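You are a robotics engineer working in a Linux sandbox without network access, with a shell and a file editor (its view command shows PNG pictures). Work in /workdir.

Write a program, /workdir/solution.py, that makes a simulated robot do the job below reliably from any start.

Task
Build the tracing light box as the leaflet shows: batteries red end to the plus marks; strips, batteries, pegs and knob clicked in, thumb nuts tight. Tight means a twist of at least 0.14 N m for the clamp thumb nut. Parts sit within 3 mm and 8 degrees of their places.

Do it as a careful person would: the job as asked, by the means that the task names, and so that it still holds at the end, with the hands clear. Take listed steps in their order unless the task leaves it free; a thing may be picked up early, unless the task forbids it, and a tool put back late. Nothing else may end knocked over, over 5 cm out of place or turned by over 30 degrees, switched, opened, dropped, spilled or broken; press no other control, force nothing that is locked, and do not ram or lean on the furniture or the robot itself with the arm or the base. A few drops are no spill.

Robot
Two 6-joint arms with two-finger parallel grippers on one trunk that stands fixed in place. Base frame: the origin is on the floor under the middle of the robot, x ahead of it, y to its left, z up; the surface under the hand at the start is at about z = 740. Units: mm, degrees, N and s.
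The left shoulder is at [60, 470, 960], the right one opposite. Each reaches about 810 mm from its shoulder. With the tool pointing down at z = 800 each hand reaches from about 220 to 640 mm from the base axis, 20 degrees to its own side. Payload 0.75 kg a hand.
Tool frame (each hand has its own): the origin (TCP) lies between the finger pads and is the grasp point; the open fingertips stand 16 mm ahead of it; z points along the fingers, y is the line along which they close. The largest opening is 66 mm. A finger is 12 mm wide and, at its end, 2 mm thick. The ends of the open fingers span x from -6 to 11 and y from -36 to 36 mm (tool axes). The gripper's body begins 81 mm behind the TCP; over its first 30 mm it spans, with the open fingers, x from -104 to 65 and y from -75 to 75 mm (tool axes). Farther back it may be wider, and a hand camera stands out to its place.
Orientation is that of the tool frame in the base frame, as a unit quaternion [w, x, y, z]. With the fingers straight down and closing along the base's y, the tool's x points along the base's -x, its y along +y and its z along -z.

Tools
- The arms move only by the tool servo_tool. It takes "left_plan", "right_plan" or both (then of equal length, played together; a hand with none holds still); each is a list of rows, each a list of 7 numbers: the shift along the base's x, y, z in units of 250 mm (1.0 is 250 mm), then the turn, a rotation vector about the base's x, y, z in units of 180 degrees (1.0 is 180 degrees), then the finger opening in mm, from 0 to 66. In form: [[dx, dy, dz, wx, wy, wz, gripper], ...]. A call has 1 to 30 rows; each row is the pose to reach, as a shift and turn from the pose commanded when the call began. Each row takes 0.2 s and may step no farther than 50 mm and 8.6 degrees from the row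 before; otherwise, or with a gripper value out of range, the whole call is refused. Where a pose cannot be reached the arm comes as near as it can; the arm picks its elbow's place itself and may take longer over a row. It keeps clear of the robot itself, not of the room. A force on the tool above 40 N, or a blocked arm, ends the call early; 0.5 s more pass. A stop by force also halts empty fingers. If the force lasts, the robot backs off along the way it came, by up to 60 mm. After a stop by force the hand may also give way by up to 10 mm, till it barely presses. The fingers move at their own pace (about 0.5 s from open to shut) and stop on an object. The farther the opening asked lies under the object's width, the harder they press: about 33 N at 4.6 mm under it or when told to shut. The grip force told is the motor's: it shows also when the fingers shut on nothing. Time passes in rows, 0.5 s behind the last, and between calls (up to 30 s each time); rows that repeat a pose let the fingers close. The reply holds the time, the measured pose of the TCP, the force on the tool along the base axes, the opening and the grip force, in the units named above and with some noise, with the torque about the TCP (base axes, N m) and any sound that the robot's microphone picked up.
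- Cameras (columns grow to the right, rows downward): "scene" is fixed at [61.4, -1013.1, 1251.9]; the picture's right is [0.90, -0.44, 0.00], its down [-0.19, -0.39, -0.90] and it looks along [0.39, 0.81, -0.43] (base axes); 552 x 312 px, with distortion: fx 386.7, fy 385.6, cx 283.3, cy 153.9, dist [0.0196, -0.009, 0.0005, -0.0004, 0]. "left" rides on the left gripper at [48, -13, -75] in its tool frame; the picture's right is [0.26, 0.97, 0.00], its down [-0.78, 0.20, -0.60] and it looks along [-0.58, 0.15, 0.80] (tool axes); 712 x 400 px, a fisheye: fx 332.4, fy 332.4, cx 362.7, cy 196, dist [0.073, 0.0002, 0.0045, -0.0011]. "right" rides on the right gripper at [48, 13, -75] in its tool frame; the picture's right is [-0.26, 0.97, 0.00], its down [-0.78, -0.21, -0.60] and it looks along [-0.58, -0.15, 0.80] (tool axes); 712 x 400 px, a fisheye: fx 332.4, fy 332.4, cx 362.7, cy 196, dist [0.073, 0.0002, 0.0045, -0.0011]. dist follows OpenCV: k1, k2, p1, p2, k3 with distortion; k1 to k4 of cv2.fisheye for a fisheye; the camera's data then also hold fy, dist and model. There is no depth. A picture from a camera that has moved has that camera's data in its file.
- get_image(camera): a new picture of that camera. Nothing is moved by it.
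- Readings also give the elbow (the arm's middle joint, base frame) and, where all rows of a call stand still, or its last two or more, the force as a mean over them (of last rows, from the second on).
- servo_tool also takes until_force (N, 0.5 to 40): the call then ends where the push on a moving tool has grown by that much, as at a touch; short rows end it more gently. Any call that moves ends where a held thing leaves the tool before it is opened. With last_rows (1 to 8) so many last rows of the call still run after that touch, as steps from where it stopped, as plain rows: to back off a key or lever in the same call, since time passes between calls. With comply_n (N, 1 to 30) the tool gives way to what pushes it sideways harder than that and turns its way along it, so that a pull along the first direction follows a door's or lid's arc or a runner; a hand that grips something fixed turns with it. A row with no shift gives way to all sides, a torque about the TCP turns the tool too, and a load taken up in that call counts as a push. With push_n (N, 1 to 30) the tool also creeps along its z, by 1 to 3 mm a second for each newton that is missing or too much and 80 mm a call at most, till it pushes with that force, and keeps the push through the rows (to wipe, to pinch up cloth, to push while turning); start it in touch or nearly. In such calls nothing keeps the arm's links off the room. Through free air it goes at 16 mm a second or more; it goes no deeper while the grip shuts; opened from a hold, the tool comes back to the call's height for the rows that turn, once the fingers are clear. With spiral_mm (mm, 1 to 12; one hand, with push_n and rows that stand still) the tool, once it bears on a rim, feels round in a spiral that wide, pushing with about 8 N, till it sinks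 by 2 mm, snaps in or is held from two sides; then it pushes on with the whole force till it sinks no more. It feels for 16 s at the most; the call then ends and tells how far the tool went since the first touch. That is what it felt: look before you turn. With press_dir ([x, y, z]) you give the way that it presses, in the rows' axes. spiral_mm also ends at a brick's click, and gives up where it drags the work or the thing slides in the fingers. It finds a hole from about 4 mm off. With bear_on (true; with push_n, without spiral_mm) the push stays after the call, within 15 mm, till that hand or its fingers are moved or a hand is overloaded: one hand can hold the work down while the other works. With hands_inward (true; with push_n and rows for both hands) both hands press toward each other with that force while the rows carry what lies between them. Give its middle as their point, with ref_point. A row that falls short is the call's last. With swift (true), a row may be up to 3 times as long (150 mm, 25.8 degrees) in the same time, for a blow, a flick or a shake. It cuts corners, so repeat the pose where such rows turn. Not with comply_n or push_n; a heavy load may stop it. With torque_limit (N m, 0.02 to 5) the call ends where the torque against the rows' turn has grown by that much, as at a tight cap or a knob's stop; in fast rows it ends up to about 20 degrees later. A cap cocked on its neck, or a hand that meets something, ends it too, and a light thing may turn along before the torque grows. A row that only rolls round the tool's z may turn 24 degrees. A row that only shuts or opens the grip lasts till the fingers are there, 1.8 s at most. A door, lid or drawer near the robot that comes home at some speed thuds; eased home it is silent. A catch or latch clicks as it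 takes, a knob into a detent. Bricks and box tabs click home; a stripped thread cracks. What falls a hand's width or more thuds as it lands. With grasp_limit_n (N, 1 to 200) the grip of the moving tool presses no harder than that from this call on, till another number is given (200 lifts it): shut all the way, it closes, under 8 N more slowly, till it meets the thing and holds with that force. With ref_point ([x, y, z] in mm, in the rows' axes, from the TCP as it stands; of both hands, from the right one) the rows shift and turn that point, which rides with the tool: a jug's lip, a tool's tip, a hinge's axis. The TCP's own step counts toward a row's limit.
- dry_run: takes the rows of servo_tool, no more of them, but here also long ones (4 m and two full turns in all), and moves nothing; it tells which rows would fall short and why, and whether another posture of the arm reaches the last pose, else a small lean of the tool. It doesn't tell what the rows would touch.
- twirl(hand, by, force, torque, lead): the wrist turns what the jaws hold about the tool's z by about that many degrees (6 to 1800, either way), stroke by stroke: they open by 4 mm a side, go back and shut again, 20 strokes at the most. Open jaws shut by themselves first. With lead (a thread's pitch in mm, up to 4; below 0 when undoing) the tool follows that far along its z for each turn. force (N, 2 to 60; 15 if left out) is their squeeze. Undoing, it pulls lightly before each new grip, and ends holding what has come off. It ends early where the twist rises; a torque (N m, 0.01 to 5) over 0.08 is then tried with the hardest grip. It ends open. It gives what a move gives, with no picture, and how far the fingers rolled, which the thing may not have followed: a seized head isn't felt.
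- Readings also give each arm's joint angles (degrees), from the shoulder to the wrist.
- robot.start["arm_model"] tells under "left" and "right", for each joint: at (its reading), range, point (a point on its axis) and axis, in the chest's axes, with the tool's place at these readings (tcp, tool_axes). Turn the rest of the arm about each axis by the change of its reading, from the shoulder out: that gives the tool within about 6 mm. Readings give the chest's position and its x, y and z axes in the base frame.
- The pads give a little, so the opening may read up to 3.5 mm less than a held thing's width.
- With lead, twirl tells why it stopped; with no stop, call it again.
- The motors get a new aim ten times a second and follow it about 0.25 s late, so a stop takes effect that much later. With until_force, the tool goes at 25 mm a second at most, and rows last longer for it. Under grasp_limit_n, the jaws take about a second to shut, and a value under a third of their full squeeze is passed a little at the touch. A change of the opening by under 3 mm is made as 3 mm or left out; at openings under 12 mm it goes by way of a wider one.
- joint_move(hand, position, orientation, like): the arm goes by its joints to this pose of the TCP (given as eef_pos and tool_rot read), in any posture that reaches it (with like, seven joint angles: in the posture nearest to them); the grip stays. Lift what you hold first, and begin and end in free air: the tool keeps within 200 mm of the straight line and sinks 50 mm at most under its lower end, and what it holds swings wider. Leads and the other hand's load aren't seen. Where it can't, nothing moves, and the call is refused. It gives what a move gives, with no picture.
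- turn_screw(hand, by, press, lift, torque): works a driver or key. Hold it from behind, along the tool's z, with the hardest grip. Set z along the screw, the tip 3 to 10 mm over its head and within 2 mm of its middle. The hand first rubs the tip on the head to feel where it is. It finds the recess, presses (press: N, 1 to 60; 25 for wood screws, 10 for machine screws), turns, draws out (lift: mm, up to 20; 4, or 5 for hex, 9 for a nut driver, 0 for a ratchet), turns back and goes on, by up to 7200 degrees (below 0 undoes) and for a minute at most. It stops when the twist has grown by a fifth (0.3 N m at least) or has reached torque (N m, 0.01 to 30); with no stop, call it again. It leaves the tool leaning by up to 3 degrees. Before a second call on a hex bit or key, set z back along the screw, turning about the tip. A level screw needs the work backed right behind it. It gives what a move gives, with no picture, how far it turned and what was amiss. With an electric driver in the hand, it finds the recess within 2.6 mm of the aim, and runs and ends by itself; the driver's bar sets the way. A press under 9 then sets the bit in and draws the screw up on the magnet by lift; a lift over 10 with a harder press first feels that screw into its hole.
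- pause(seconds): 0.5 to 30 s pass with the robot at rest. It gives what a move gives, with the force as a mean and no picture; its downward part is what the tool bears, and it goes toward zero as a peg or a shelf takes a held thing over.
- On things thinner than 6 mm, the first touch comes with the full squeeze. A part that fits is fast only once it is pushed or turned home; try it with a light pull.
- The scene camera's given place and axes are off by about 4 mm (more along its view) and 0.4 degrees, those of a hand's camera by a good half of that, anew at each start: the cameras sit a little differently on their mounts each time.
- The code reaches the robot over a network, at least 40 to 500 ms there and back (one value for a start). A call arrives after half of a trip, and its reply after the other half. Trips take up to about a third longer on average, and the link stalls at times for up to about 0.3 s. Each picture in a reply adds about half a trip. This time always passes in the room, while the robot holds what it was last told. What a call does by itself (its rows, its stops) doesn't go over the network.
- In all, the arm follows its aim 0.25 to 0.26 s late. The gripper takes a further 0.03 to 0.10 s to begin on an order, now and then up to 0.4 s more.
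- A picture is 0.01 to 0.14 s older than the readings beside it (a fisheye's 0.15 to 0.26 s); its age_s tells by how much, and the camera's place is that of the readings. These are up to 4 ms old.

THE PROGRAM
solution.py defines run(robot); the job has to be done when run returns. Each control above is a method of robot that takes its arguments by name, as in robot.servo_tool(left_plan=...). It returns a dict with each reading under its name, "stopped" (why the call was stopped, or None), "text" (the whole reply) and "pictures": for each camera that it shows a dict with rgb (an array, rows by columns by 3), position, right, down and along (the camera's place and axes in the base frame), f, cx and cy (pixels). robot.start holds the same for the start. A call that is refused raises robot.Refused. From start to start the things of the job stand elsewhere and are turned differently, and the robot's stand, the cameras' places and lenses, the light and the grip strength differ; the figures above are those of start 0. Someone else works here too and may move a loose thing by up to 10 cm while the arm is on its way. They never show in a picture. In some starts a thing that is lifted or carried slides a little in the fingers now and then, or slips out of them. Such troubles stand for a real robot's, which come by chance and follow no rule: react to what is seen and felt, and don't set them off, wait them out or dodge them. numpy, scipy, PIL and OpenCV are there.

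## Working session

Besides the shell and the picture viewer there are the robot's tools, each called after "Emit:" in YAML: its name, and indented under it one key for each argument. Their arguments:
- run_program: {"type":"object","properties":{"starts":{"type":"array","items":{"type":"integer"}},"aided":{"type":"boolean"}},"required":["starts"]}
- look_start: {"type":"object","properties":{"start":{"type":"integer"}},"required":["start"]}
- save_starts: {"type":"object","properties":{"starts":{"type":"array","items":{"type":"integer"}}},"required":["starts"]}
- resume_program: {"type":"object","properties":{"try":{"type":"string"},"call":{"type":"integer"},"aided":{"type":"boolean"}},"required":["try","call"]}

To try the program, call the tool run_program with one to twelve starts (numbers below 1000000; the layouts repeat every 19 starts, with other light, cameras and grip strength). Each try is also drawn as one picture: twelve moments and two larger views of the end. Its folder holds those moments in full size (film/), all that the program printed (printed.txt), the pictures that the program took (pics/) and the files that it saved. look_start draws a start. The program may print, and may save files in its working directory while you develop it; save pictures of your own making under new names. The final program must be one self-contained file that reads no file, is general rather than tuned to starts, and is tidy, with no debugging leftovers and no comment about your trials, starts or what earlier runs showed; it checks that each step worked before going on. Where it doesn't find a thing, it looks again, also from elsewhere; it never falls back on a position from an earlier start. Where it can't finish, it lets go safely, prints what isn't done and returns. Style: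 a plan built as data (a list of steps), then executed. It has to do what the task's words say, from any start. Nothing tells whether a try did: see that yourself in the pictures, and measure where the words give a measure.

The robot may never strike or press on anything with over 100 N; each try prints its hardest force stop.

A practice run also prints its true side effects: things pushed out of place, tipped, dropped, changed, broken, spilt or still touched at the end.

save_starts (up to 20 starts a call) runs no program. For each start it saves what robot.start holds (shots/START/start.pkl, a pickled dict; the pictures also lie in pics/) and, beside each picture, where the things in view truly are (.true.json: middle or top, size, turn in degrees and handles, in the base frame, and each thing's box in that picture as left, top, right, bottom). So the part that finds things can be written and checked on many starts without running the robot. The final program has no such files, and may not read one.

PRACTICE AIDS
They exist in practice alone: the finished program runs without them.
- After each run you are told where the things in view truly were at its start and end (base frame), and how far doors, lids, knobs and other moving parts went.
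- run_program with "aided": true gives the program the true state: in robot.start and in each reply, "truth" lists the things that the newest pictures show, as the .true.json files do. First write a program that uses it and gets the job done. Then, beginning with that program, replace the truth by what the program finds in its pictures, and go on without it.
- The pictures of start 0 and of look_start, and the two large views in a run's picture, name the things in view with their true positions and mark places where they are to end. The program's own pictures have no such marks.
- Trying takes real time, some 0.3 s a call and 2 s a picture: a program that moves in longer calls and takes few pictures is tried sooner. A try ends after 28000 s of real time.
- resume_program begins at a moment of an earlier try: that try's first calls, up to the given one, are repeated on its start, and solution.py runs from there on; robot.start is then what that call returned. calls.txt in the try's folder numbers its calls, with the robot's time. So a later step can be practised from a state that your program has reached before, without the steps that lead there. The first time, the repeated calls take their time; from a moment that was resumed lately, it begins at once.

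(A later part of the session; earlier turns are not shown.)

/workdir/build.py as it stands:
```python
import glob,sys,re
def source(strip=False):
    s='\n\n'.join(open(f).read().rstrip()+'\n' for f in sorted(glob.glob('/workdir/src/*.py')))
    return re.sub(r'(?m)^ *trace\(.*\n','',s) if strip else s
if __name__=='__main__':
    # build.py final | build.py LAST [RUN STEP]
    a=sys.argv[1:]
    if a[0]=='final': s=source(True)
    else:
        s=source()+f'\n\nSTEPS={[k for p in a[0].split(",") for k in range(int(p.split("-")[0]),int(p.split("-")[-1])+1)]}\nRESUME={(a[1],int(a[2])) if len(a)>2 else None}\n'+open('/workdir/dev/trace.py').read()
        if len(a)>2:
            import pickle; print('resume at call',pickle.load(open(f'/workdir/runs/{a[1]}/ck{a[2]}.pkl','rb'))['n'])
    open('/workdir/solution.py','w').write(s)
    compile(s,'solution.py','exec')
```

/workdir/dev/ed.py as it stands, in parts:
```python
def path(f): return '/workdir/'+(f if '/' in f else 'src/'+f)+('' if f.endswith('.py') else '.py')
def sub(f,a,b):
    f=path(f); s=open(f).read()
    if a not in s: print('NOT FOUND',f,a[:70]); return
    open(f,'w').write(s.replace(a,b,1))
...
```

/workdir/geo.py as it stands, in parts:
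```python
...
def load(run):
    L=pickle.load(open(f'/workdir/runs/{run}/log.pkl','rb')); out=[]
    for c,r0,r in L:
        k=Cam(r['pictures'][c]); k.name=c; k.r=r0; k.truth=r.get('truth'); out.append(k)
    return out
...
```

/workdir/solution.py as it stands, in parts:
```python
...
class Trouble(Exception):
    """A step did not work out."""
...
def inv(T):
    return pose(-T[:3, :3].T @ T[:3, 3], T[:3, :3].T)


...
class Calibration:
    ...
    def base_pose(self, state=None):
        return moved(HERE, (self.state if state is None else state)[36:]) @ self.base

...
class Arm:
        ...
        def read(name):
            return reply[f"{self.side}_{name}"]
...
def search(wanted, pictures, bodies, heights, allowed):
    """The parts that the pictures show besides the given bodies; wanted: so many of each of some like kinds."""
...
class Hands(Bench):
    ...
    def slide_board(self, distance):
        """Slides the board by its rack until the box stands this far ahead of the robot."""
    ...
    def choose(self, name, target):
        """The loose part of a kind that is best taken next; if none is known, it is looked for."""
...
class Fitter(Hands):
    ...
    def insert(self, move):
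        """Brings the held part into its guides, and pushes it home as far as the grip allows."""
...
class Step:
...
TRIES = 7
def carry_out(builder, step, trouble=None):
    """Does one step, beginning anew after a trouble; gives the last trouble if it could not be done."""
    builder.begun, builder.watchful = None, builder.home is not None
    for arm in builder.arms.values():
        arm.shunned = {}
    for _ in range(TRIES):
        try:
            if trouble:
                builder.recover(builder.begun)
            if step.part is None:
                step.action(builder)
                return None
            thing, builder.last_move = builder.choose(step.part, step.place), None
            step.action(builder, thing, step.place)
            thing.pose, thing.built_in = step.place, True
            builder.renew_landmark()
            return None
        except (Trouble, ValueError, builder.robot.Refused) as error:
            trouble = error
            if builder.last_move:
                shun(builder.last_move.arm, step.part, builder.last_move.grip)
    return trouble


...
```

View /workdir/runs/043_start103/film.png

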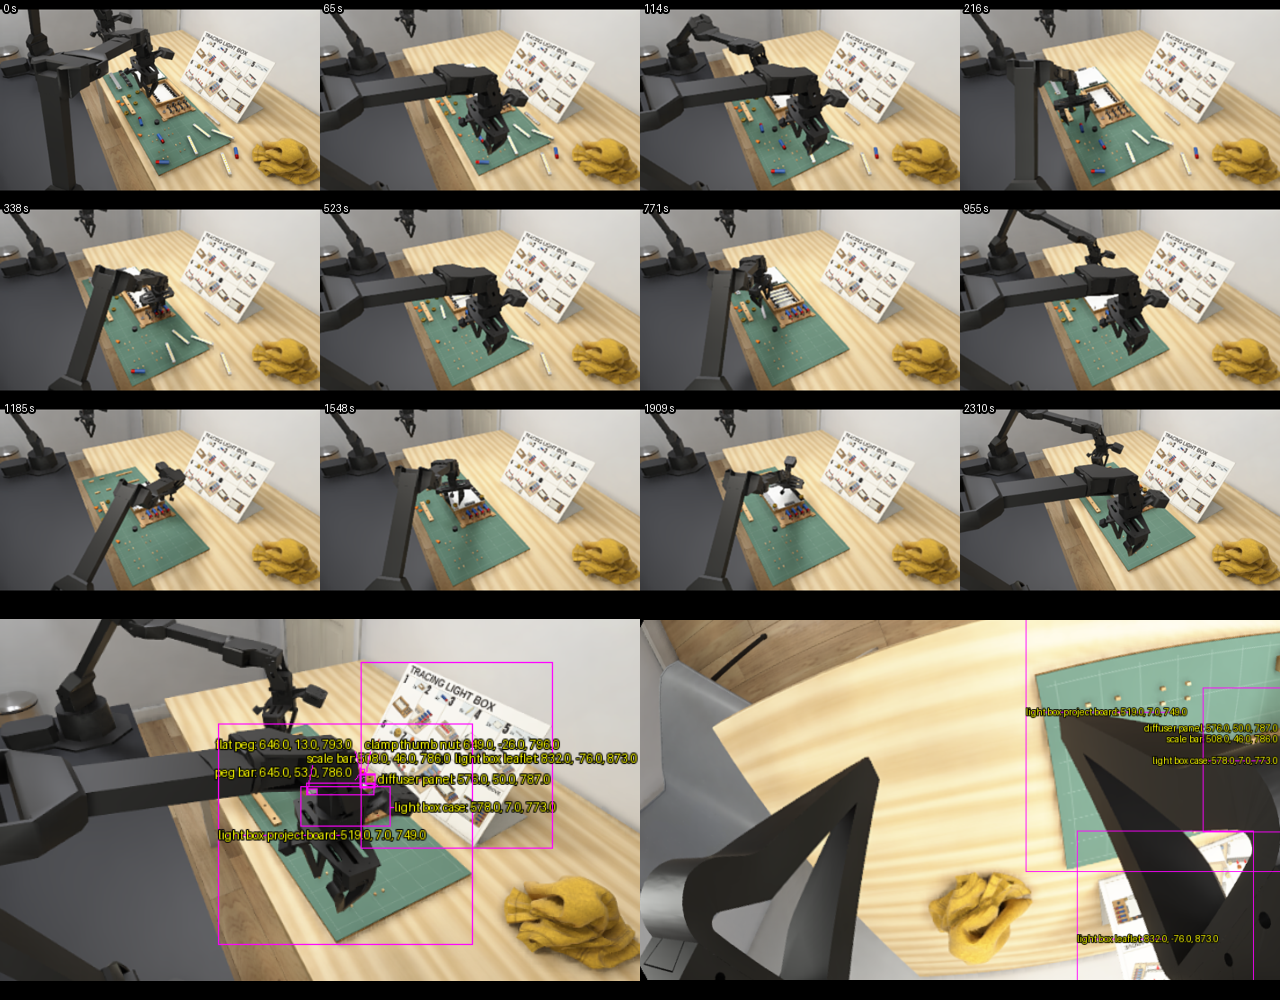

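```bash
cd /workdir && cat runs/043_start103/printed.txt | cut -c1-600 | head -30; ls runs | grep -E "start(8|27|46|65|84|103)$"; ls shots 2>/dev/null | tr '\n' ' '; echo; python - <<'E'
import json,glob
for s in (8,27,46,65,84):
    for f in glob.glob(f'shots/{s}/pics/*scene*.true.json'):
        for t in json.load(open(f)) if isinstance(json.load(open(f)),list) else json.load(open(f)).get('things',[]):
            if 'light box' in str(t.get('name')): print(s,{k:v for k,v in t.items() if k in('name','middle','turn','turned')})
E
grep -n "last_move" src/*.py; grep -n "HANDY_DISTANCE =" src/*.py; grep -n "def slide_board" src/*.py; cat dev/ed.py; cat lg; sed -n 1,200p dev/trace.py
```

```text
Traceback (most recent call last):
  File "solution.py", line 2658, in carry_out
    step.action(builder)
    ~~~~~~~~~~~^^^^^^^^^
  File "solution.py", line 2609, in push_board_back
    self.slide_board(self.home)
    ~~~~~~~~~~~~~~~~^^^^^^^^^^^
  File "solution.py", line 2240, in slide_board
    raise Trouble("the board has not slid far enough")
<run_path>.Trouble: the board has not slid far enough

During handling of the above exception, another exception occurred:

Traceback (most recent call last):
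  File "solution.py", line 2675, in run
    trouble = carry_out(builder, step)
  File "solution.py", line 2668, in carry_out
    shun(builder.last_move.arm, step.part, builder.last_move.grip)
    ~~~~^^^^^^^^^^^^^^^^^^^^^^^^^^^^^^^^^^^^^^^^^^^^^^^^^^^^^^^^^^
  File "solution.py", line 1417, in shun
    tools = grips(name)[0]
            ~~~~~^^^^^^
  File "solution.py", line 1401, in grips
    kind, found = KINDS[name], []
                  ~~~~~^^^^^^
KeyError: None
023_start27
025_start46
034_start84
037_start65
043_start103
0 1 10 11 12 13 14 15 16 17 18 2 3 4 5 53 6 7 8 9 
src/k_world.py:26:        self.home = self.begun = self.last_move = None
src/l_hands.py:121:        self.last_move = move
src/p_plan.py:45:            thing, builder.last_move = builder.choose(step.part, step.place), None
src/p_plan.py:53:            if builder.last_move:
src/p_plan.py:54:                shun(builder.last_move.arm, step.part, builder.last_move.grip)
src/l_hands.py:6:HANDY_DISTANCE = 465.0    # of the box ahead of the robot, so that the arms reach all of it
src/l_hands.py:280:    def slide_board(self, distance):
def path(f): return '/workdir/'+(f if '/' in f else 'src/'+f)+('' if f.endswith('.py') else '.py')
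def sub(f,a,b):
    f=path(f); s=open(f).read()
    if a not in s: print('NOT FOUND',f,a[:70]); return
    open(f,'w').write(s.replace(a,b,1))
def between(f,a,z,b):
    f=path(f); s=open(f).read()
    if a not in s: print('NOT FOUND',f,a[:70]); return
    i=s.index(a); j=s.index(z,i+1) if z else len(s); open(f,'w').write(s[:i]+b+s[j:])
#!/bin/bash
# lg RUN_START from_step [to_step]
f=$(ls -d /workdir/runs/${1/_/*_start})/log.txt
awk -v a=$2 -v b=${3:-$2} '/=====/{s=$3} s>=a&&s<=b' $f | sed 's/  */ /g; s/\[ /[/g' | cut -c1-165
import pickle,os,glob,time as _time,traceback
np.set_printoptions(precision=1,suppress=True,linewidth=200)
PICS=[]; LOG=open('log.txt','w',buffering=1); STATE={}
def said(r): return ' '.join(l for l in r['text'].split('\n') if l and not l.startswith(('left_','right_','chest','time','truth','left joints allow','right joints allow','stops so far')))[:170]
class Rec:
    def __init__(s,robot,offset=0): s.r=robot; s.start=robot.start; s.Refused=robot.Refused; s.n=offset; s.t=robot.start['time']
    def __getattr__(s,n):
        f=getattr(s.r,n)
        def g(**k):
            try: r=f(**k)
            except s.Refused as e: log('REFUSED',n,str(e)[:150]); raise
            s.n+=1; s.t=r.get('time',s.t)
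            if n!='get_image' and said(r) or 'heard' in r['text']: log('  >',said(r))
            return r
        return g
def log(*a): r=STATE['robot']; print(f'{r.t:.0f}#{r.n}',*a,file=LOG)
def lie(t): return f'{t.name} {t.pose[:3,3]} t{angle(t.pose[:3,2],Z):.0f} w{t.worth:.2f}'+' AMB'*t.ambiguous
def note(p,name,T,text): p.held=(name,T); p.note=text; return f'p{PICS.index(p) if p in PICS else -1} m{p.match:.2f}'
def trace(what,*a):
    if what=='register':
        a[0].match=a[1].match
        if not a[0].registered: log('NOREG p%d %.2f n%d'%(PICS.index(a[0]) if a[0] in PICS else -1,a[1].match,a[1].count))
    elif what in('refit','relocate'): log(what,lie(a[0]),note(a[1],a[0].name,a[0].pose,f'{what} {a[0].worth:.2f}'),*a[2:])
    elif what=='held':
        arm,fit,p,slid=a; g=gap(arm.hold,inv(p.pose@inv(arm.calibration.mount(arm.side)))@fit.pose); log('held %.2f'%fit.match,g,'SLID'*slid,note(p,arm.held.name,fit.pose,'held %.2f'%fit.match),'o',arm.opening)
    elif what=='move':
        t,m=a; log('move',lie(t),None if m is None else f'{m.arm.side} c{m.cost:.1f} tilt{tilt_of(m.start@m.grip):.0f}/{tilt_of(m.end@m.grip):.0f} w{m.width} j{m.jaws[0]:.0f}/{m.jaws[1]:.0f} tip{apply(m.grip,TIP)}'+('' if m.lying is None else f' LAY{m.lying[:2,3]} t{angle(m.lying[:3,2],Z):.0f} lean{askew(t.kind,m.end):.0f} on{m.onward:.0f}'))
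    elif what in('feel','push','slide','drag'): log(what,'%.0f'%a[2],-a[0].miss(a[1]),'F%.0f'%a[0].reply[a[0].side+'_contact_force'][2*(what!='slide')],a[0].opening)
    elif what=='inspect': log(what,np.array(a[2]),'w%.2f f%.2f'%(a[0].worth,a[3]),note(a[1],a[0].name,a[0].pose,'insp %.2f'%a[0].worth))
    elif what=='nut': log(what,a[0].pose[:3,3],'w%.2f f%.2f'%(a[0].worth,a[2]),note(a[1],'nut',a[0].pose,'nut'))
    elif what=='stroke':
        if a[1]: log('held back')
    elif what=='tipped':
        if any(a[0]): log(what,(-30,-15,15,30)[a[0].index(True)])
    elif what=='way':
        if a[0]<0: log(what,'%.1f'%a[0],a[1])
    elif what=='astray': log(what,np.array(a[0]))
    elif what=='stock': log(what,'missing',a[0].missing(),'weak',[lie(t) for t in a[0].things if t.worth<.95 and not t.built_in])
    else: log(what,*a)
def keep(b,k):
    pickle.dump(dict(cal=b.calibration.__dict__,things=[t.__dict__ for t in b.things],duds=[t.__dict__ for t in b.duds],leaflet=b.leaflet,home=b.home,n=b.robot.n,arms={s:dict(command=a.command,jaws=a.jaws,anchored=a.anchored) for s,a in b.arms.items()}),open(f'ck{k}.pkl','wb'))
def restore(b,f):
    d=pickle.load(open(f,'rb')); b.calibration.__dict__.update(d['cal']); b.things=[Thing(**t) for t in d['things']]; b.duds=[Thing(**t) for t in d['duds']]; b.leaflet=d['leaflet']; b.home=d['home']; b.robot.n=d['n']
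    for s,a in b.arms.items(): a.__dict__.update(d['arms'][s])
    b.renew_landmark()
_look=Bench.photo
def _l(s,arm):
    p=_look(s,arm)
    for q in filter(None,PICS[-45:-30]): q.paints=None
    PICS.append(p); p.time=s.robot.t; p.call=s.robot.n; p.bodies=[(t.name,t.pose) for t in s.things]
    p.match=0
    return p
Bench.photo=_l
def dump(b):
    os.makedirs('pk',exist_ok=True)
    for i,p in enumerate(PICS):
        if p is not None:
            d=dict(p.__dict__); d['image']=d['paints']=None; d['free']=cv2.imencode('.png',d['free'].astype(np.uint8))[1]; d['rgb']=None; pickle.dump(d,open(f'pk/{i}.pkl','wb')); PICS[i]=None
def run(robot):
    robot=STATE['robot']=Rec(robot); b=Builder(robot); first=0; out=[]
    if RESUME: first=RESUME[1]; restore(b,glob.glob(f'/workdir/runs/{RESUME[0]}/ck{first}.pkl')[0])
    try:
        for k,step in list(enumerate(PLAN))[first:]:
            if k not in STEPS: continue
            keep(b,k); log('=====',k,step.title); t0=robot.t; trouble=carry_out(b,step); dump(b)
            if trouble: print('FAILED',k,step.title,trouble); break
        else: print('done')
    except Exception: log(traceback.format_exc()); print('CRASH',traceback.format_exc()[-300:])
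    finally: dump(b)
```

```bash
cd /workdir && grep -n "def miss\|def send\|def leading\|def bend\|def leeway\|def relax\|def recover\|def let_go\|def settle_board\|def doubt_board\|def board_moved\|def park\|def best_tool" solution.py; python - <<'E'
import re
s=open('solution.py').read()
for n in ('miss','send','leading','bend','leeway','relax','recover','settle_board','doubt_board','board_moved','best_tool'):
    m=re.search(r'(?ms)^( *)def '+n+r'\(.*?(?=^\1def |^class |^# ---|^def )',s)
    print(m.group(0))
E
for r in 043_start95 043_start96 043_start101 043_start104 043_start106 043_start69 043_start108 043_start128 043_start100; do echo $r; tail -45 runs/$r/calls.txt | awk '{printf "%s", ($4=="get_image"?"I":($4=="servo_tool"?".":"J"))}'; echo; done
```

```text
782:    def board_moved(self, by, degrees):
901:    def leeway(self, tools):
920:    def bend(self, joints, force, at=None):
943:    def send(self, aims, jaws=None, **options):
967:    def leading(self, path, start):
1003:    def miss(self, tool):
1007:    def relax(self):
1466:def best_tool(arms, tools, opening, others, onward, extra=0.0, spare=5):
1820:    def doubt_board(self):
1824:    def settle_board(self):
1880:    def park(self, arm, place=(330, 430, 990)):
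1920:    def missing(self):
2084:    def let_go(self, arm, jaws):
2282:    def recover(self, thing):
    def miss(self, tool):
        """From the fingertips to where they are in this tool pose."""
        return apply(tool, TIP) - apply(self.tool, TIP)


    def send(self, aims, jaws=None, **options):
        """Plays aims for the motors, a row each or more; tells whether they all ran."""
        jaws = np.broadcast_to(self.jaws if jaws is None else jaws, len(aims))
        rows, last = [], self.command
        for aim, width in zip(aims, jaws):
            step = gap(links(self.side, last)[0], links(self.side, aim)[0])
            count = int(max(norm(step[:3]) / 44, norm(step[3:]) / 7.8) / (3 if options.get("swift") else 1)) + 1
            rows += [(last + (aim - last) * (k + 1) / count, float(width)) for k in range(count)]
            last = aim
        for first in range(0, len(rows), 30):
            part, start = rows[first:first + 30], links(self.side, self.command)[0]
            plan = [(gap(start, links(self.side, aim)[0]) / ROW_UNITS).tolist() + [width] for aim, width in part]
            self.take(self.robot.servo_tool(**{self.side + "_plan": plan}, **options))
            self.command, self.jaws = part[-1]
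            text = self.reply["text"]
            self.halt = text if self.reply["stopped"] or "out of reach" in text else ""
            if self.halt:
                self.anchor()
            if self.held and self.jaws == 0 and self.opening < EMPTY:
                raise Trouble(f"the {self.held.name} slipped out of the fingers")
            if self.halt:
                return False
        return True


    def leading(self, path, start):
        """The aims that take the arm along a path of joint angles, and the way in which each joint arrives."""
        aims, last, way = [], start, np.zeros(6)
        for joints in path:
            moving = np.abs(joints - last) > 0.025
            way, last = np.where(moving, np.sign(joints - last), way), np.where(moving, joints, last)
            aims.append(self.aim(joints, way))
        return aims, way


    def bend(self, joints, force, at=None):
        """How far the motors' aim must lie beyond these angles for the tool to press with a force at a point."""
        torque = np.cross(np.zeros(3) if at is None else at - self.tool_at(joints)[:3, 3], force)
        to_base = self.calibration.base_pose()[:3, :3]
        return np.r_[np.degrees(np.asarray(force, float) @ to_base), torque @ to_base] @ jacobian(self.side, joints) / STIFFNESS


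    def leeway(self, tools):
        """For tool poses: the joint angles, and the mm or degrees that they leave to the nearest limit."""
        offsets = self.calibration.offsets(self.side)
        joints, stretch = postures(self.side, inv(self.calibration.base_pose()) @ tools)
        joints = joints - offsets
        spare = np.minimum(joints - JOINT_LOW, JOINT_HIGH - joints).min(-1)
        return joints, np.min([spare, joints[..., 4] - LEAST_PITCH, REACH - stretch, 1.5 * (joints[..., 2] - 20)], axis=0)


    def relax(self):
        """Lets the arm stop pressing on whatever it touches."""
        self.send([self.aim(self.exact_joints())] * 2)


    def recover(self, thing):
        """Frees the hands after a trouble, and looks where the board and the part have got to."""
        for arm in self.arms.values():
            if arm.held and arm.opening < EMPTY:
                below = (arm.tool @ arm.hold)[:3, 3]
                arm.held.pose = shifted(set_down(arm.held.kind, below, arm.held.kind.rests[0][0]), self.ground(below) * Z)
                arm.held = None
            if arm.held.clicked if arm.held else arm.jaws < OPEN:
                self.let_go(arm, arm.jaws or (arm.opening + 7) * (arm.opening > EMPTY))
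        if self.unsettled is not None:
            self.regain_board()
        for arm in self.arms.values():
            if arm.held:
                self.put_aside(arm)
        self.calibration.board_moved(1.5, 0.3)
        if thing in self.things:
            point = thing.pose[:3, 3]
            for arm in sorted(self.arms.values(), key=lambda arm: -arm.leeway(pose(point, DOWN))[1]):
                joints = self.viewpoint(arm, point, 190)
                if joints is not None:
                    self.make_way(arm)
                    self.travel(arm, joints, OPEN)
                    return self.sight(thing, arm)


    def settle_board(self):
        """The board's place is known again; what does not lie on it has stayed where it was."""
        motion, self.unsettled = self.calibration.base_pose() @ inv(self.unsettled), None
        self.watchful = norm(motion[:3, 3]) > 5
        self.leaflet = motion @ self.leaflet
        for thing in list(self.things):
            levels = level(apply(thing.pose, thing.shape.skin))
            if any(thing is arm.held for arm in self.arms.values()):
                continue
            if levels.max() < 0 and thing.pose[0, 3] > MAT_X[0]:
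                thing.pose = motion @ thing.pose
            elif levels.min() < 0 and thing.shape.size < 60 and not (thing.pose[0, 3] < RACK_X and level(thing.pose[:3, 3]) == 0):
                self.things.remove(thing)


    def doubt_board(self):
        if self.unsettled is None:
            self.unsettled = self.calibration.base_pose()


    def board_moved(self, by, degrees):
        self.spread[36:, 36:] += np.diag(np.array([by, by, 0, 0, 0, degrees]) ** 2)



def best_tool(arms, tools, opening, others, onward, extra=0.0, spare=5):
    """Of some tool poses, the easiest that has room and from which the arm can go on by a shift: arm and pose."""
    arms, scene, best = list(arms), Scene(others), (np.inf, None, None)
    costs = np.array([np.maximum(ease(arm, tools, opening, spare), ease(arm, shifted(tools, onward), opening, 2)) + extra
                      for arm in arms])
    for a, k in zip(*np.unravel_index(np.argsort(costs, axis=None)[:600], costs.shape)):
        if costs[a, k] >= best[0]:
            break
        room = hand_room(scene, tools[k], opening, 4)
        if room > LEAST_ROOM and costs[a, k] + cramped(room) < best[0]:
            best = costs[a, k] + cramped(room), arms[a], tools[k]
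    if best[1] is None:
        raise Trouble("there is no room for the fingers")
    return best[1:]



043_start95
.I.I.....I....I.......I.I................I.I.
043_start96
I.I.....I....I.......I.I.................I.I.
043_start101
.I.....I....I........I..I................I.I.
043_start104
.....I....I.......I..I...................I.I.
043_start106
I....I.......I..I........................I.I.
043_start69
.I......I...I.......I..I.................I.I.
043_start108
.I..I.....I...I........I.I...............I.I.
043_start128
I.......I.I..............................I.I.
043_start100
I..I.....I....I........I.I...............I.I.
```

```bash
cd /workdir && python - <<'E'
import json,glob
for s in range(19):
    out={}
    for f in glob.glob(f'shots/{s}/**/*.true.json',recursive=True):
        d=json.load(open(f))
        L=d if isinstance(d,list) else next(v for v in d.values() if isinstance(v,list))
        for t in L:
            n=str(t.get('name'))
            if 'light box' in n: out[n]=[t.get(k) for k in t if k in('middle','top','turn','turned','turn_deg')]
    print(s,out)
E
grep -h "slide" runs/037_start65/log.txt | tail -45 | cut -c1-100; echo; grep -h "slide" runs/034_start84/log.txt | tail -28 | cut -c1-100; sed -n 276,325p src/l_hands.py
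```

```text
0 {}
1 {}
2 {}
3 {}
4 {}
5 {}
6 {}
7 {}
8 {}
9 {}
10 {}
11 {}
12 {}
13 {}
14 {}
15 {}
16 {}
17 {}
18 {}
74#32 slide 13 [87.8  6.8  0.4] F18 20.0
76#33 slide 13 [82.8 10.3  0.7] F19 20.0
77#34 slide 13 [76.4 14.9  0.5] F18 20.2
79#35 slide 14 [70.8 18.5  0.7] F18 20.5
80#36 slide 14 [64.8 21.4  1. ] F17 20.5
81#37 slide 16 [60.7 23.   0.8] F18 20.8
83#38 slide 17 [56.8 24.2  0.9] F18 20.8
84#39 slide 20 [56.7 24.3  0.9] F21 20.8
86#40 slide 22 [54.2 24.8  0.9] F20 21.0
87#41 slide 13 [31.3 18.7  1.2] F11 20.2
88#42 slide 16 [31.5 18.7  1.2] F17 20.5
90#43 slide 19 [31.3 18.9  1.3] F16 20.5
91#44 slide 22 [31.1 18.9  1.3] F20 20.5
92#45 slide 15 [11.6 13.3  1.4] F14 20.0
94#46 slide 18 [11.6 13.4  1.6] F16 20.0
95#47 slide 21 [11.6 13.4  1.6] F8 20.0
97#48 slide 24 [11.4 13.5  1.5] F8 20.0
98#49 slide 27 [11.5 13.5  1.6] F18 20.0
100#50 slide 30 [11.4 13.5  1.5] F20 20.0
101#51 slide 30 [10.7 13.1  1.7] F17 20.2
102#52 slide 30 [10.7 13.1  1.7] F21 20.2
104#53 slide 30 [10.7 13.1  1.7] F20 20.2
105#54 slide 30 [10.6 13.1  1.7] F19 20.2
107#55 slide 30 [10.5 13.1  1.7] F17 20.2
2473#1015 slide 14 [-80.5  -3.9  -0.7] F-18 20.0
2475#1016 slide 15 [-75.4  -7.5  -0.4] F-20 20.0
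2476#1017 slide 15 [-70.1 -11.6  -0.2] F-19 20.2
2478#1018 slide 17 [-66.  -14.5  -0. ] F-21 20.5
2479#1019 slide 17 [-61.4 -17.1   0.1] F-21 20.5
2480#1020 slide 18 [-56.7 -19.3   0. ] F-20 20.8
2482#1021 slide 19 [-51.8 -20.9   0.1] F-21 20.8
2483#1022 slide 22 [-51.7 -21.2   0. ] F-24 21.0
2485#1023 slide 16 [-33.4 -17.3   0.5] F-19 20.5
2486#1024 slide 19 [-33.2 -17.5   0.5] F-25 20.8
2487#1025 slide 22 [-33.2 -17.7   0.4] F-20 20.8
2489#1026 slide 19 [-20.2 -17.3   0.8] F-21 20.5
2490#1027 slide 22 [-20.1 -17.4   0.7] F-26 20.8
2492#1028 slide 25 [-20.1 -17.8   0.6] F-28 20.8
2493#1029 slide 28 [-19.8 -17.9   0.6] F-16 20.8
2494#1030 slide 30 [-18.8 -18.2   0.7] F-22 20.8
2496#1031 slide 30 [-17.3 -18.1   0.6] F-24 20.8
2497#1032 slide 30 [-16.7 -18.3   0.7] F-22 20.8
2499#1033 slide 30 [-16.  -18.6   0.8] F-25 21.0
2500#1034 slide 16 [14.  -2.2  1.1] F-20 20.0

108#51 slide 30 [18.8 15.   1.7] F19 20.0
110#52 slide 30 [18.8 15.   1.8] F18 20.0
111#53 slide 30 [18.6 14.9  1.8] F19 20.0
113#54 slide 30 [18.5 14.9  1.8] F19 20.0
114#55 slide 30 [18.5 14.9  1.8] F19 20.0
138#70 slide 14 [13.5  5.4 -0.3] F16 20.0
140#71 slide 15 [ 9.4  6.8 -0.5] F17 20.0
141#72 slide 18 [ 8.1  7.4 -0.3] F15 20.0
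143#73 slide 20 [ 7.7  7.6 -0.3] F18 20.4
2330#935 slide 14 [-83.3  -6.4   0.4] F-19 20.0
2331#936 slide 15 [-78.2 -10.1   0.4] F-20 20.0
2333#937 slide 15 [-72.4 -13.5   0.2] F-20 20.0
2334#938 slide 15 [-66.4 -16.8   0.7] F-20 20.4
2336#939 slide 18 [-66.4 -17.1   0.5] F-24 20.4
2337#940 slide 18 [-59.5 -20.    0.7] F-19 20.4
2338#941 slide 16 [-48.7 -19.5   0.9] F-18 20.4
2340#942 slide 19 [-48.6 -19.8   0.9] F-25 20.7
2341#943 slide 14 [-32.6 -18.1   1.1] F-16 20.4
2343#944 slide 17 [-32.3 -18.3   1. ] F-24 20.4
2344#945 slide 20 [-32.1 -18.4   1. ] F-20 20.4
2346#946 slide 23 [-32.1 -18.6   1. ] F-21 20.4
2347#947 slide 18 [-15.2 -15.6   1.4] F-20 20.4
2349#948 slide 20 [-14.9 -15.5   1.3] F-26 20.4
2350#949 slide 23 [-14.9 -15.7   1.3] F-27 20.4
2352#950 slide 26 [-14.7 -15.8   1.3] F-25 20.4
2353#951 slide 29 [-14.3 -15.9   1.3] F-24 20.4
2355#952 slide 30 [-13.3 -16.5   1.5] F-24 20.4
2356#953 slide 18 [14.5 -3.3  1.6] F-21 20.0
        gaps = {other: Scene([(other.shape, other.pose)]).distance(outline, 30).min()
                for other in self.things if other is not thing and not other.built_in and other.shape.size < 60}
        return any(self.move_aside(other) for other in sorted(gaps, key=gaps.get) if gaps[other] < 22)

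    def slide_board(self, distance):
        """Slides the board by its rack until the box stands this far ahead of the robot."""
        before = self.calibration.base_pose()
        shift = before[:3, 0] * (distance - inv(before)[0, 3]) * (1, 1, 0)
        ys, turns = np.arange(-66, 67, 6), [rot(Z, yaw) @ rot(Y, tilt) @ DOWN for yaw in (90, -90) for tilt in np.arange(-40, 41, 5)]
        tools = np.array([pose((RACK_X, y, 1.6 + 4.8 * abs(axes[2, 0])) - axes @ TIP, axes) for y in ys for axes in turns])
        arm, tool = best_tool(self.arms.values(), tools, 32, self.on_table(), shift, np.repeat(np.abs(ys + 40) / 25, len(turns)))
        self.make_way(arm)
        self.reach_for(arm, shifted(tool, 22 * Z), 32)
        if not self.look(arm).registered:
            raise Trouble("the rack cannot be made out")
        arm.glide(tool, 6)
        arm.set_jaws(0)
        self.doubt_board()
        start, end, force = arm.tool, shifted(tool, shift), 14.0
        for _ in range(24):
            left = arm.miss(end) * (1, 1, 0)
            if left @ unit(shift) < 8 or not 15 < arm.opening < 23:
                break
            way = unit(left + 20 * unit(shift))
            aim = shifted(end, 10 * way - left)
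            joints = arm.leeway(aim)[0]
            arm.send([arm.leading([joints], arm.joints)[0][0] + arm.bend(joints, force * way + 6 * Z, apply(aim, TIP))] * 4)
            force = np.clip(force + 0.5 * (6 - (left - arm.miss(end)) @ way), 4, 30)
            trace("slide", arm, end, force)
        arm.relax()
        self.calibration.state[36:38] -= (apply(arm.tool, TIP) - apply(start, TIP))[:2]
        self.calibration.board_moved(7, 2)
        self.let_go(arm, 32)
        for point in ((-110, -90, 0), (-60, 40, 0)):
            joints = self.viewpoint(arm, np.array(point, float), 230)
            if joints is not None:
                self.travel(arm, joints)
                self.look(arm)
        self.settle_board()
        trace("board", inv(self.calibration.base_pose())[:3, 3], heading(inv(self.calibration.base_pose())[:, 0]))
        if abs(inv(self.calibration.base_pose())[0, 3] - distance) > 18:
            raise Trouble("the board has not slid far enough")

    def slide_for(self, thing):
        """Slides the board nearer still for a part on its far side, or back for one on its near side; tells whether it did."""
        distance = HANDY_DISTANCE - 50 * (thing.pose[0, 3] > 0)
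        if level(thing.pose[:3, 3]) < 0 or abs(inv(self.calibration.base_pose())[0, 3] - distance) < 25:
            return False
        self.slide_board(distance)
        return True
```

```bash
cd /workdir && cat dev/sheet.py; ls runs/043_start103/pics | tail -14; for f in runs/0{37,38,39,40,42}_start*/log.txt; do echo "$f: $(awk '/===== 22/{s=1} s&&/slide/{n++; l=$0} END{print n, l}' $f | cut -c1-100)"; done
```

```text
import sys,glob,cv2,numpy as np
def pics(name):
    run,s=name.split('_'); return sorted((f for f in glob.glob(f'/workdir/runs/{run}_start{s}/pics/*.png') if '/000_' not in f),key=lambda f:int(f.split('/')[-1].split('_')[0]))
# sheet.py OUT COLS name:a:b[:step] ...
out,cols=sys.argv[1],int(sys.argv[2]); L=[]; w=1600//cols
for spec in sys.argv[3:]:
    name,*r=spec.split(':'); P=pics(name)
    for k in list(range(len(P)))[slice(*[int(x) if x else None for x in r])]:
        im=cv2.imread(P[k])
        if cols>6: im=im[:330,110:610]
        im=cv2.resize(im,(w,int(w*im.shape[0]/im.shape[1])),interpolation=cv2.INTER_AREA); cv2.putText(im,f'{name[4:]}.{k}',(2,12),0,.42,(0,0,255),1); L.append(im)
L+=[L[0]*0]*(-len(L)%cols); cv2.imwrite(f'/workdir/v/{out}.png',np.vstack([np.hstack(L[i:i+cols]) for i in range(0,len(L),cols)]))
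959_left.json
959_left.png
967_left.json
967_left.png
970_right.json
970_right.png
977_right.json
977_right.png
982_right.json
982_right.png
990_right.json
990_right.png
993_left.json
993_left.png
runs/037_start107/log.txt: 8 2382#948 slide 17 [ 3.  -4.9  0.5] F-19 20.1
runs/037_start109/log.txt: 15 1969#812 slide 18 [-7.2  9.1  1.3] F-21 20.0
runs/037_start63/log.txt: 7 2512#934 slide 17 [-5.4 -5.2  0.4] F-17 20.1
runs/037_start65/log.txt: 20 2500#1034 slide 16 [14.  -2.2  1.1] F-20 20.0
runs/037_start66/log.txt: 10 2469#956 slide 17 [ 2.3 -4.7  0.7] F-18 20.1
runs/037_start68/log.txt: 16 2042#795 slide 16 [ 0.9 -9.1  1.2] F-20 20.2
runs/037_start70/log.txt: 7 1947#831 slide 14 [-4.2  5.7 -0.4] F-16 20.0
runs/037_start76/log.txt: 8 2208#883 slide 17 [6.6 4.1 0.8] F-19 20.0
runs/037_start77/log.txt: 7 2066#867 slide 17 [-0.   5.  -0.6] F-16 20.0
runs/037_start93/log.txt:  
runs/038_start93/log.txt: 8 2150#897 slide 19 [ 0.5 -7.2  2.6] F-20 20.0
runs/039_start77/log.txt:  
runs/040_start77/log.txt: 8 2138#915 slide 17 [3.4 5.8 0.1] F-19 20.0
runs/042_start81/log.txt: 8 2513#984 slide 16 [2.9 4.6 1.4] F-17 20.1
```

```bash
cd /workdir && python - <<'E'
import re
s=open('solution.py').read()
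for n in ('shun','click_in','press_home','move_aside','choose','take','grasp','pick'):
    for m in re.finditer(r'(?ms)^( *)def '+n+r'\(.*?(?=^\1def |^class |^# ---|^def )',s):
        print(m.group(0))
E
sed -n 112,126p src/l_hands.py; grep -n "clicked" src/*.py; grep -n -A14 "^class Move" src/*.py; cat dev/verify.py; for r in 95 96 101 103 104 106 69 108 128 100; do echo "$r: $(grep -v -E 'servo_tool$|get_image$' runs/043_start$r/calls.txt | cut -c1-60 | tr '\n' ';' | cut -c1-700)"; done
```

```text
def shun(arm, name, grip):
    """Makes a grip that has failed, and those much like it, dearer."""
    tools = grips(name)[0]
    like = np.einsum("gij,ij->g", tools[:, :3, :3], grip[:3, :3]) > 2.97
    like &= np.linalg.norm(tools[:, :3, 3] - grip[:3, 3], axis=1) < 8
    arm.shunned[name] = arm.shunned.get(name, 0) + 0.7 * like



    def click_in(self, thing, place):
        self.set_in(thing, place)
        for _ in range(3):
            if not thing.clicked:
                self.press_home(thing, place)
        if not thing.clicked:
            thing.balks += 1
            raise Trouble(f"the {thing.name} does not click in")



    def press_home(self, thing, place):
        """Presses on a part with the shut fingers until it clicks."""
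        point = np.r_[place[:2, 3], apply(place, thing.shape.skin)[:, 2].max() + SEATS[thing.name].rest]
        arm, tool = best_tool(self.arms.values(), finger_tools(point), 0, self.surroundings(thing), 14 * Z)
        self.make_way(arm)
        self.reach_for(arm, shifted(tool, 14 * Z), 0)
        self.look(arm)
        arm.clicked = False
        for _ in range(4):
            arm.glide(shifted(tool, 5 * Z), 5)
            arm.glide(shifted(tool, -1.5 * Z), 3)
            if norm(arm.miss(tool)[:2]) < 1.4:
                break
        self.push(arm, tool, point, (9, 15, 21, 27, 33), 1.5, -SEATS[thing.name].rest - 2.5)
        self.let_go(arm, 0)
        self.inspect(thing, place, arm)


    def move_aside(self, thing):
        """Lays a part on a free spot of the mat; tells whether there is a way to."""
        for _ in range(3):
            move = detour(self.arms.values(), thing, [], self.surroundings(thing))
            if move is None:
                return False
            if self.take(thing, move):
                self.lay(move)
                return True
        return False


    def choose(self, name, target):
        """The loose part of a kind that is best taken next; if none is known, it is looked for."""
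        for round_trip in (SECOND_SURVEY, SURVEY, None):
            self.duds += [thing for thing in self.things if thing.setbacks > 2 and not thing.built_in]
            self.things = [thing for thing in self.things if thing not in self.duds]
            loose = [thing for thing in self.things if thing.name == name and not thing.built_in]
            if loose or round_trip is None:
                break
            self.take_stock(self.survey(round_trip))
        if not loose:
            raise Trouble(f"no {name} can be found")

        def effort(thing):
            others = self.surroundings(thing)
            move = direct_move([goal(arm, name, target, others) for arm in self.arms.values()], name, thing.pose, others)
            return (move.cost if move else 20) + 6 * ramp(thing.worth, 1.1, 0.6) + 25 * thing.setbacks - 20 * (thing is self.begun)
        self.begun = loose[0] if len(loose) == 1 else min(loose, key=effort)
        return self.begun



    def take(self, reply):
        def read(name):
            return reply[f"{self.side}_{name}"]
        joints = np.delete(np.array(read("joint angles"), float), 2)
        if self.joints is not None:
            self.calibration.arm_moved(self.side, joints - self.joints)
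        self.joints, self.opening, self.reply = joints, read("opening"), reply
        self.told = pose(read("eef_pos"), Rotation.from_quat(np.roll(read("tool_rot"), -1)).as_matrix())
        self.listen(reply)


    def take(self, thing, move):
        """Takes a part as planned, unless a close look shows that it lies otherwise; tells which."""
        arm, planned = move.arm, thing.pose
        aim = inv(planned) @ move.start @ move.grip
        self.make_way(arm)
        self.reach_for(arm, self.over(arm, planned @ aim), OPEN)
        self.sight(thing, arm)
        tool, change = thing.pose @ aim, gap(planned, thing.pose)
        if norm(change[:3]) > 6 or norm(change[3:]) > 10 or arm.solve(tool, 1) is None:
            return False
        if norm(arm.miss(self.over(arm, tool))) > 15:
            self.reach_for(arm, self.over(arm, tool), OPEN)
        self.last_move = move
        for _ in range(3):
            arm.glide(shifted(tool, 12 * way_out(tool)), 10, move.jaws[0])
            arm.glide(tool, 6)
            if norm(arm.miss(tool)) > 1.8:
                arm.glide(tool, 6)
            if norm(arm.miss(tool)) < 2.6:
                break
        arm.set_jaws(0)
        squared, lying = tool @ inv(move.grip), nearest_twin(thing.kind, thing.pose, move.start)
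        twist = norm(gap(squared, lying)[3:])
        if not move.width - 4.5 < arm.opening < move.width + 2 + 0.15 * twist:
            arm.set_jaws(max(move.jaws[0], arm.opening + 5))
            thing.setbacks += 1
            raise Trouble(f"the fingers missed the {thing.name}")
        jammed = np.clip((arm.opening - move.width + 0.5) / 0.2 / twist, 0, 1) if twist > 8 else 0
        arm.held, arm.hold = thing, inv(arm.tool) @ moved(squared, jammed * gap(squared, lying))
        arm.hold[1, 3] = inv(move.grip)[1, 3]
        self.lift(arm, 25, 10)
        return True


        aim = inv(planned) @ move.start @ move.grip
        self.make_way(arm)
        self.reach_for(arm, self.over(arm, planned @ aim), OPEN)
        self.sight(thing, arm)
        tool, change = thing.pose @ aim, gap(planned, thing.pose)
        if norm(change[:3]) > 6 or norm(change[3:]) > 10 or arm.solve(tool, 1) is None:
            return False
        if norm(arm.miss(self.over(arm, tool))) > 15:
            self.reach_for(arm, self.over(arm, tool), OPEN)
        self.last_move = move
        for _ in range(3):
            arm.glide(shifted(tool, 12 * way_out(tool)), 10, move.jaws[0])
            arm.glide(tool, 6)
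            if norm(arm.miss(tool)) > 1.8:
                arm.glide(tool, 6)
src/e_things.py:134:    clicked: bool = False       # or, for a nut, caught on its thread
src/g_arm.py:34:        self.clicked = False
src/g_arm.py:52:        self.clicked |= "snap" in sounds or "click" in sounds
src/l_hands.py:148:            thing.clicked = arm.tool[2, 3] - start[2, 3] < 4
src/l_hands.py:150:            if thing.clicked:
src/l_hands.py:366:            if arm.held.clicked if arm.held else arm.jaws < OPEN:
src/m_seat.py:52:        while forces and not (arm.clicked or height < seat.rest + 1.2 and thing.name != "nut"):
src/m_seat.py:63:            if arm.clicked or height < lowest or not arm.rock(shifted(tool, height * Z), radius, 12, force, point):
src/m_seat.py:79:            arm.clicked = False
src/m_seat.py:85:                if not (arm.clicked or in_guides(thing, felt, aim)):
src/m_seat.py:87:            thing.clicked = seat.clicks and arm.clicked
src/m_seat.py:88:            if thing.clicked or in_guides(thing, felt, aim) or in_guides(thing, felt, move.end):
src/m_seat.py:99:        rest, lean = 0 if thing.clicked else SEATS[thing.name].rest, min(60 / thing.shape.size, 3)
src/m_seat.py:115:            thing.clicked |= SEATS[thing.name].clicks and arm.clicked
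src/m_seat.py:116:            if self.sits(thing, place, pictures) or thing.clicked:
src/m_seat.py:127:        arm.clicked = False
src/m_seat.py:139:        if not (thing.clicked or in_guides(thing, thing.pose, place) and thing.balks % 2 == 0):
src/m_seat.py:148:            if not thing.clicked:
src/m_seat.py:150:        if not thing.clicked:
src/n_nuts.py:106:        thing.clicked &= beside < 5
src/n_nuts.py:107:        if not thing.clicked and (not in_guides(thing, thing.pose, place) or thing.balks % 2 and above > 4):
src/j_plan.py:168:class Move:
src/j_plan.py-169-    """One arm takes a part with one grip and brings it to a pose."""
src/j_plan.py-170-    cost: float
src/j_plan.py-171-    arm: Arm
src/j_plan.py-172-    grip: np.ndarray     # the tool in the part's frame
src/j_plan.py-173-    width: float
src/j_plan.py-174-    start: np.ndarray
src/j_plan.py-175-    end: np.ndarray
src/j_plan.py-176-    jaws: tuple          # the openings at the start and at the end
src/j_plan.py-177-    choice: int          # which of the poses offered the end is
src/j_plan.py-178-    leaning: bool        # whether the part is still to fall from there
src/j_plan.py-179-    twist: float         # by how much the closing jaws must turn the part
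src/j_plan.py-180-    lying: np.ndarray = None     # how the part will lie, if it is only laid down
src/j_plan.py-181-    onward: float = 0.0          # and the cost of going on from there
src/j_plan.py-182-
import sys,glob,json,cv2,numpy as np
run=sys.argv[1]; starts=sys.argv[2:]
def pics(s): return sorted((f for f in glob.glob(f'/workdir/runs/{run}_start{s}/pics/*.png') if '/000_' not in f),key=lambda f:int(f.split('/')[-1].split('_')[0]))
def leds(f):
    im=cv2.GaussianBlur(cv2.imread(f).astype(np.float32),(0,0),.8); b,g,r=np.moveaxis(im,-1,0)
    y=(np.minimum(r,g)-b)/(g+10); m=(y-cv2.morphologyEx(y,cv2.MORPH_OPEN,np.ones((21,21)))>.09)&(g>150)&(abs(r-g)<.14*g)
    n,_,st,c=cv2.connectedComponentsWithStats(m.astype(np.uint8)); c=c[(st[:,4]>25)&(st[:,4]<500)]
    return len(c)
A=[];B=[]
for s in starts:
    P=pics(s); n=np.array([leds(f) for f in P[:int(len(P)*.7)]]); ok=np.flatnonzero(n>=max(.62*n[25:].max(),1)); k=ok[-1]
    im=cv2.imread(P[k]); cv2.putText(im,f'{s} p{k} n{n[k]}',(5,25),0,.9,(0,0,255),2); A.append(cv2.resize(im,None,fx=.72,fy=.72,interpolation=cv2.INTER_AREA))
    im=cv2.imread(P[-1]); cv2.putText(im,f'{s} last',(5,25),0,.9,(0,0,255),2); B.append(cv2.resize(im,None,fx=.72,fy=.72,interpolation=cv2.INTER_AREA))
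for L,f in ((A,'a'),(B,'b')):
    L+= [L[0]*0]*(-len(L)%3); cv2.imwrite(f'/workdir/v/{f}.png',np.vstack([np.hstack(L[i:i+3]) for i in range(0,len(L),3)]))
95: 1 0.8 s joint_move;2 1.5 s joint_move;376 787.0 s joint_move;384 802.2 s joint_move;453 995.7 s joint_move;463 1013.6 s joint_move;499 1089.8 s joint_move;532 1208.5 s joint_move;541 1226.1 s joint_move;601 1407.2 s joint_move;609 1420.3 s joint_move;
96: 1 0.8 s joint_move;2 1.6 s joint_move;230 465.5 s joint_move;261 526.2 s joint_move;599 1288.3 s joint_move;609 1314.9 s joint_move;681 1549.3 s joint_move;749 1790.5 s joint_move;757 1803.4 s joint_move;815 1981.6 s joint_move;823 1993.0 s joint_move;
101: 1 0.9 s joint_move;2 1.9 s joint_move;435 1009.9 s joint_move;498 1206.1 s joint_move;506 1220.2 s joint_move;561 1399.3 s joint_move;569 1412.5 s joint_move;624 1595.8 s joint_move;632 1608.5 s joint_move;688 1788.5 s joint_move;696 1802.5 s joint_move;
103: 1 0.8 s joint_move;2 1.7 s joint_move;542 1208.3 s joint_move;553 1234.0 s joint_move;617 1431.2 s joint_move;625 1443.2 s joint_move;682 1631.3 s joint_move;690 1643.8 s joint_move;748 1830.5 s joint_move;756 1842.4 s joint_move;
104: 1 0.9 s joint_move;2 1.8 s joint_move;469 1127.6 s joint_move;477 1144.8 s joint_move;530 1313.8 s joint_move;539 1335.1 s joint_move;593 1517.9 s joint_move;601 1530.1 s joint_move;663 1738.8 s joint_move;671 1751.8 s joint_move;
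106: 1 0.8 s joint_move;2 1.6 s joint_move;440 997.2 s joint_move;448 1009.5 s joint_move;501 1171.9 s joint_move;510 1191.1 s joint_move;565 1362.4 s joint_move;573 1373.9 s joint_move;625 1541.9 s joint_move;634 1561.6 s joint_move;
69: 1 0.8 s joint_move;2 1.5 s joint_move;469 1026.7 s joint_move;477 1038.6 s joint_move;532 1203.0 s joint_move;540 1214.1 s joint_move;595 1383.5 s joint_move;603 1403.4 s joint_move;659 1583.9 s joint_move;667 1596.5 s joint_move;689 1636.5 s joint_move;715 1701.2 s joint_move;
108: 1 0.9 s joint_move;2 2.0 s joint_move;356 849.8 s joint_move;443 1125.0 s joint_move;468 1207.5 s joint_move;525 1404.5 s joint_move;533 1420.2 s joint_move;590 1610.0 s joint_move;599 1628.3 s joint_move;656 1827.1 s joint_move;664 1843.3 s joint_move;
128: 1 0.9 s joint_move;2 1.9 s joint_move;474 1140.6 s joint_move;482 1154.3 s joint_move;541 1348.4 s joint_move;550 1368.5 s joint_move;608 1561.3 s joint_move;616 1574.4 s joint_move;672 1760.3 s joint_move;680 1773.0 s joint_move;
100: 1 0.9 s joint_move;2 2.1 s joint_move;146 354.8 s joint_move;390 976.1 s joint_move;398 991.8 s joint_move;474 1239.3 s joint_move;482 1258.5 s joint_move;539 1453.7 s joint_move;547 1468.7 s joint_move;624 1708.8 s joint_move;633 1730.3 s joint_move;
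```

```bash
cd /workdir && ./py dev/verify.py 043 95 96 101 103 104 106 69 108 128 100; ls shots/8 shots/8/pics; python - <<'E'
import json,glob
for f in glob.glob('shots/8/**/*true*',recursive=True): print(f,open(f).read()[:200], [l for l in open(f).read().split('{') if 'light box' in l][:3])
E
```

```text
shots/8:
pics
start.pkl

shots/8/pics:
000_left.json
000_left.png
000_left.true.json
000_right.json
000_right.png
000_right.true.json
000_scene.json
000_scene.png
000_scene.true.json
shots/8/pics/000_scene.true.json {"time_s": 0.0, "things": [{"name": "diffuser panel", "centre": [565.0, 265.0, 765.0], "size": [180.0, 160.0, 16.0], "yaw": -90.0, "tilt": 0, "foot_top_z": [757.0, 773.0], "box": [271, 90, 323, 120]}, []
shots/8/pics/000_right.true.json {"time_s": 0.0, "things": [{"name": "diffuser panel", "centre": [565.0, 265.0, 765.0], "size": [180.0, 160.0, 16.0], "yaw": -90.0, "tilt": 0, "foot_top_z": [757.0, 773.0], "box": [619, 78, 725, 148]}, []
shots/8/pics/000_left.true.json {"time_s": 0.0, "things": [{"name": "diffuser panel", "centre": [565.0, 265.0, 765.0], "size": [180.0, 160.0, 16.0], "yaw": -90.0, "tilt": 0, "foot_top_z": [757.0, 773.0], "box": [345, 169, 469, 271]} []
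```

```bash
cd /workdir && cat > /tmp/e.py <<'E'
import sys; sys.path.insert(0,'/workdir/dev')
from ed import *
sub('p_plan','''    for _ in range(TRIES):
        try:''','''    for _ in range(TRIES):
        builder.last_move = None
        try:''')
sub('p_plan','thing, builder.last_move = builder.choose(step.part, step.place), None','thing = builder.choose(step.part, step.place)')
sub('p_plan','            if builder.last_move:','            if step.part and builder.last_move:')
sub('l_hands','the board has not slid far enough','the board has not come to its place')
E
./py /tmp/e.py && python build.py final && diff bak/solution_041.py solution.py; cp solution.py bak/solution_045.py; cat >> solution.py <<'E'


_left = [30]
def _overshoot(builder):
    far = _left.pop() if _left else 0
    builder.slide_board(builder.home + far)
    print("home", round(builder.home), "now", round(inv(builder.calibration.base_pose())[0, 3]), "last_move", builder.last_move is not None)
    if far:
        raise Trouble("injected overshoot")
PLAN = PLAN[:3] + [Step("push the board back", _overshoot), PLAN[-1]]
E
python - <<'E'
import json
for s in range(19):
    out={}
    for c in('scene','left','right'):
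        for t in json.load(open(f'shots/{s}/pics/000_{c}.true.json'))['things']:
            if 'light box' in t['name'] and 'leaflet' not in t['name']: out[t['name'][10:]]=(t['centre'][:2],t['yaw'])
    print(s,out)
E
```

```text
2240c2240
<             raise Trouble("the board has not slid far enough")
---
>             raise Trouble("the board has not come to its place")
2653a2654
>         builder.last_move = None
2660c2661
<             thing, builder.last_move = builder.choose(step.part, step.place), None
---
>             thing = builder.choose(step.part, step.place)
2667c2668
<             if builder.last_move:
---
>             if step.part and builder.last_move:
0 {}
1 {}
2 {}
3 {}
4 {}
5 {}
6 {}
7 {}
8 {}
9 {}
10 {}
11 {}
12 {}
13 {}
14 {}
15 {}
16 {}
17 {}
18 {}
```

Emit:
run_program:
  starts: [103]

```text
start 103: the program ran to its end; ended at 360 s after 194 calls; force stops 0; side effects: none; picture: runs/044_start103/film.png
truly, at the start (base frame, mm): diffuser panel middle [565.0, 265.0, 765.0], turned -90.0 degrees; peg bar middle [435.0, 265.0, 761.0], turned -90.0 degrees; scale bar middle [375.0, 265.0, 761.0], turned -90.0 degrees; battery middle [411.0, -227.0, 756.0], turned -91.0 degrees; battery middle [364.0, -332.0, 756.0], turned 151.0 degrees; battery middle [377.0, -96.0, 756.0], turned 79.0 degrees; battery middle [642.0, -421.0, 747.0], turned -125.0 degrees; led strip middle [679.0, -219.0, 746.0], turned 5.0 degrees; led strip middle [583.0, -270.0, 755.0], turned 11.0 degrees; led strip middle [506.0, -316.0, 755.0], turned -12.0 degrees; led strip middle [573.0, -440.0, 746.0], turned -21.0 degrees; led strip middle [650.0, -327.0, 755.0], turned 34.0 degrees; clamp thumb nut middle [447.0, 113.0, 755.0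], turned 147.0 degrees; clamp thumb nut middle [397.0, 101.0, 755.0], turned 136.0 degrees; clamp thumb nut middle [404.0, 32.0, 755.0], turned -95.0 degrees; clamp thumb nut middle [340.0, -15.0, 755.0], turned 107.0 degrees
truly, at the end (base frame, mm): diffuser panel middle [574.0, 283.0, 765.0], turned -90.0 degrees; peg bar middle [444.0, 284.0, 761.0], turned -90.0 degrees; scale bar middle [384.0, 284.0, 761.0], turned -90.0 degrees; battery middle [426.0, -208.0, 756.0], turned -91.0 degrees; battery middle [371.0, -318.0, 756.0], turned 151.0 degrees; battery middle [626.0, -77.0, 770.0], turned -91.0 degrees; battery middle [642.0, -421.0, 747.0], turned -125.0 degrees; led strip middle [730.0, -215.0, 746.0], turned -113.0 degrees; led strip middle [592.0, -251.0, 755.0], turned 11.0 degrees; led strip middle [515.0, -297.0, 755.0], turned -12.0 degrees; led strip middle [573.0, -440.0, 746.0], turned -21.0 degrees; led strip middle [659.0, -308.0, 755.0], turned 34.0 degrees; clamp thumb nut middle [455.0, 132.0, 755.0], turned 147.0 degrees; clamp thumb nut middle [405.0, 120.0, 755.0], turned 135.0 degrees; clamp thumb nut middle [412.0, 51.0, 755.0], turned -95.0 degrees; clamp thumb nut middle [348.0, 4.0, 755.0], turned 107.0 degrees
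home 562 now 568 last_move False
The light box is built.
```

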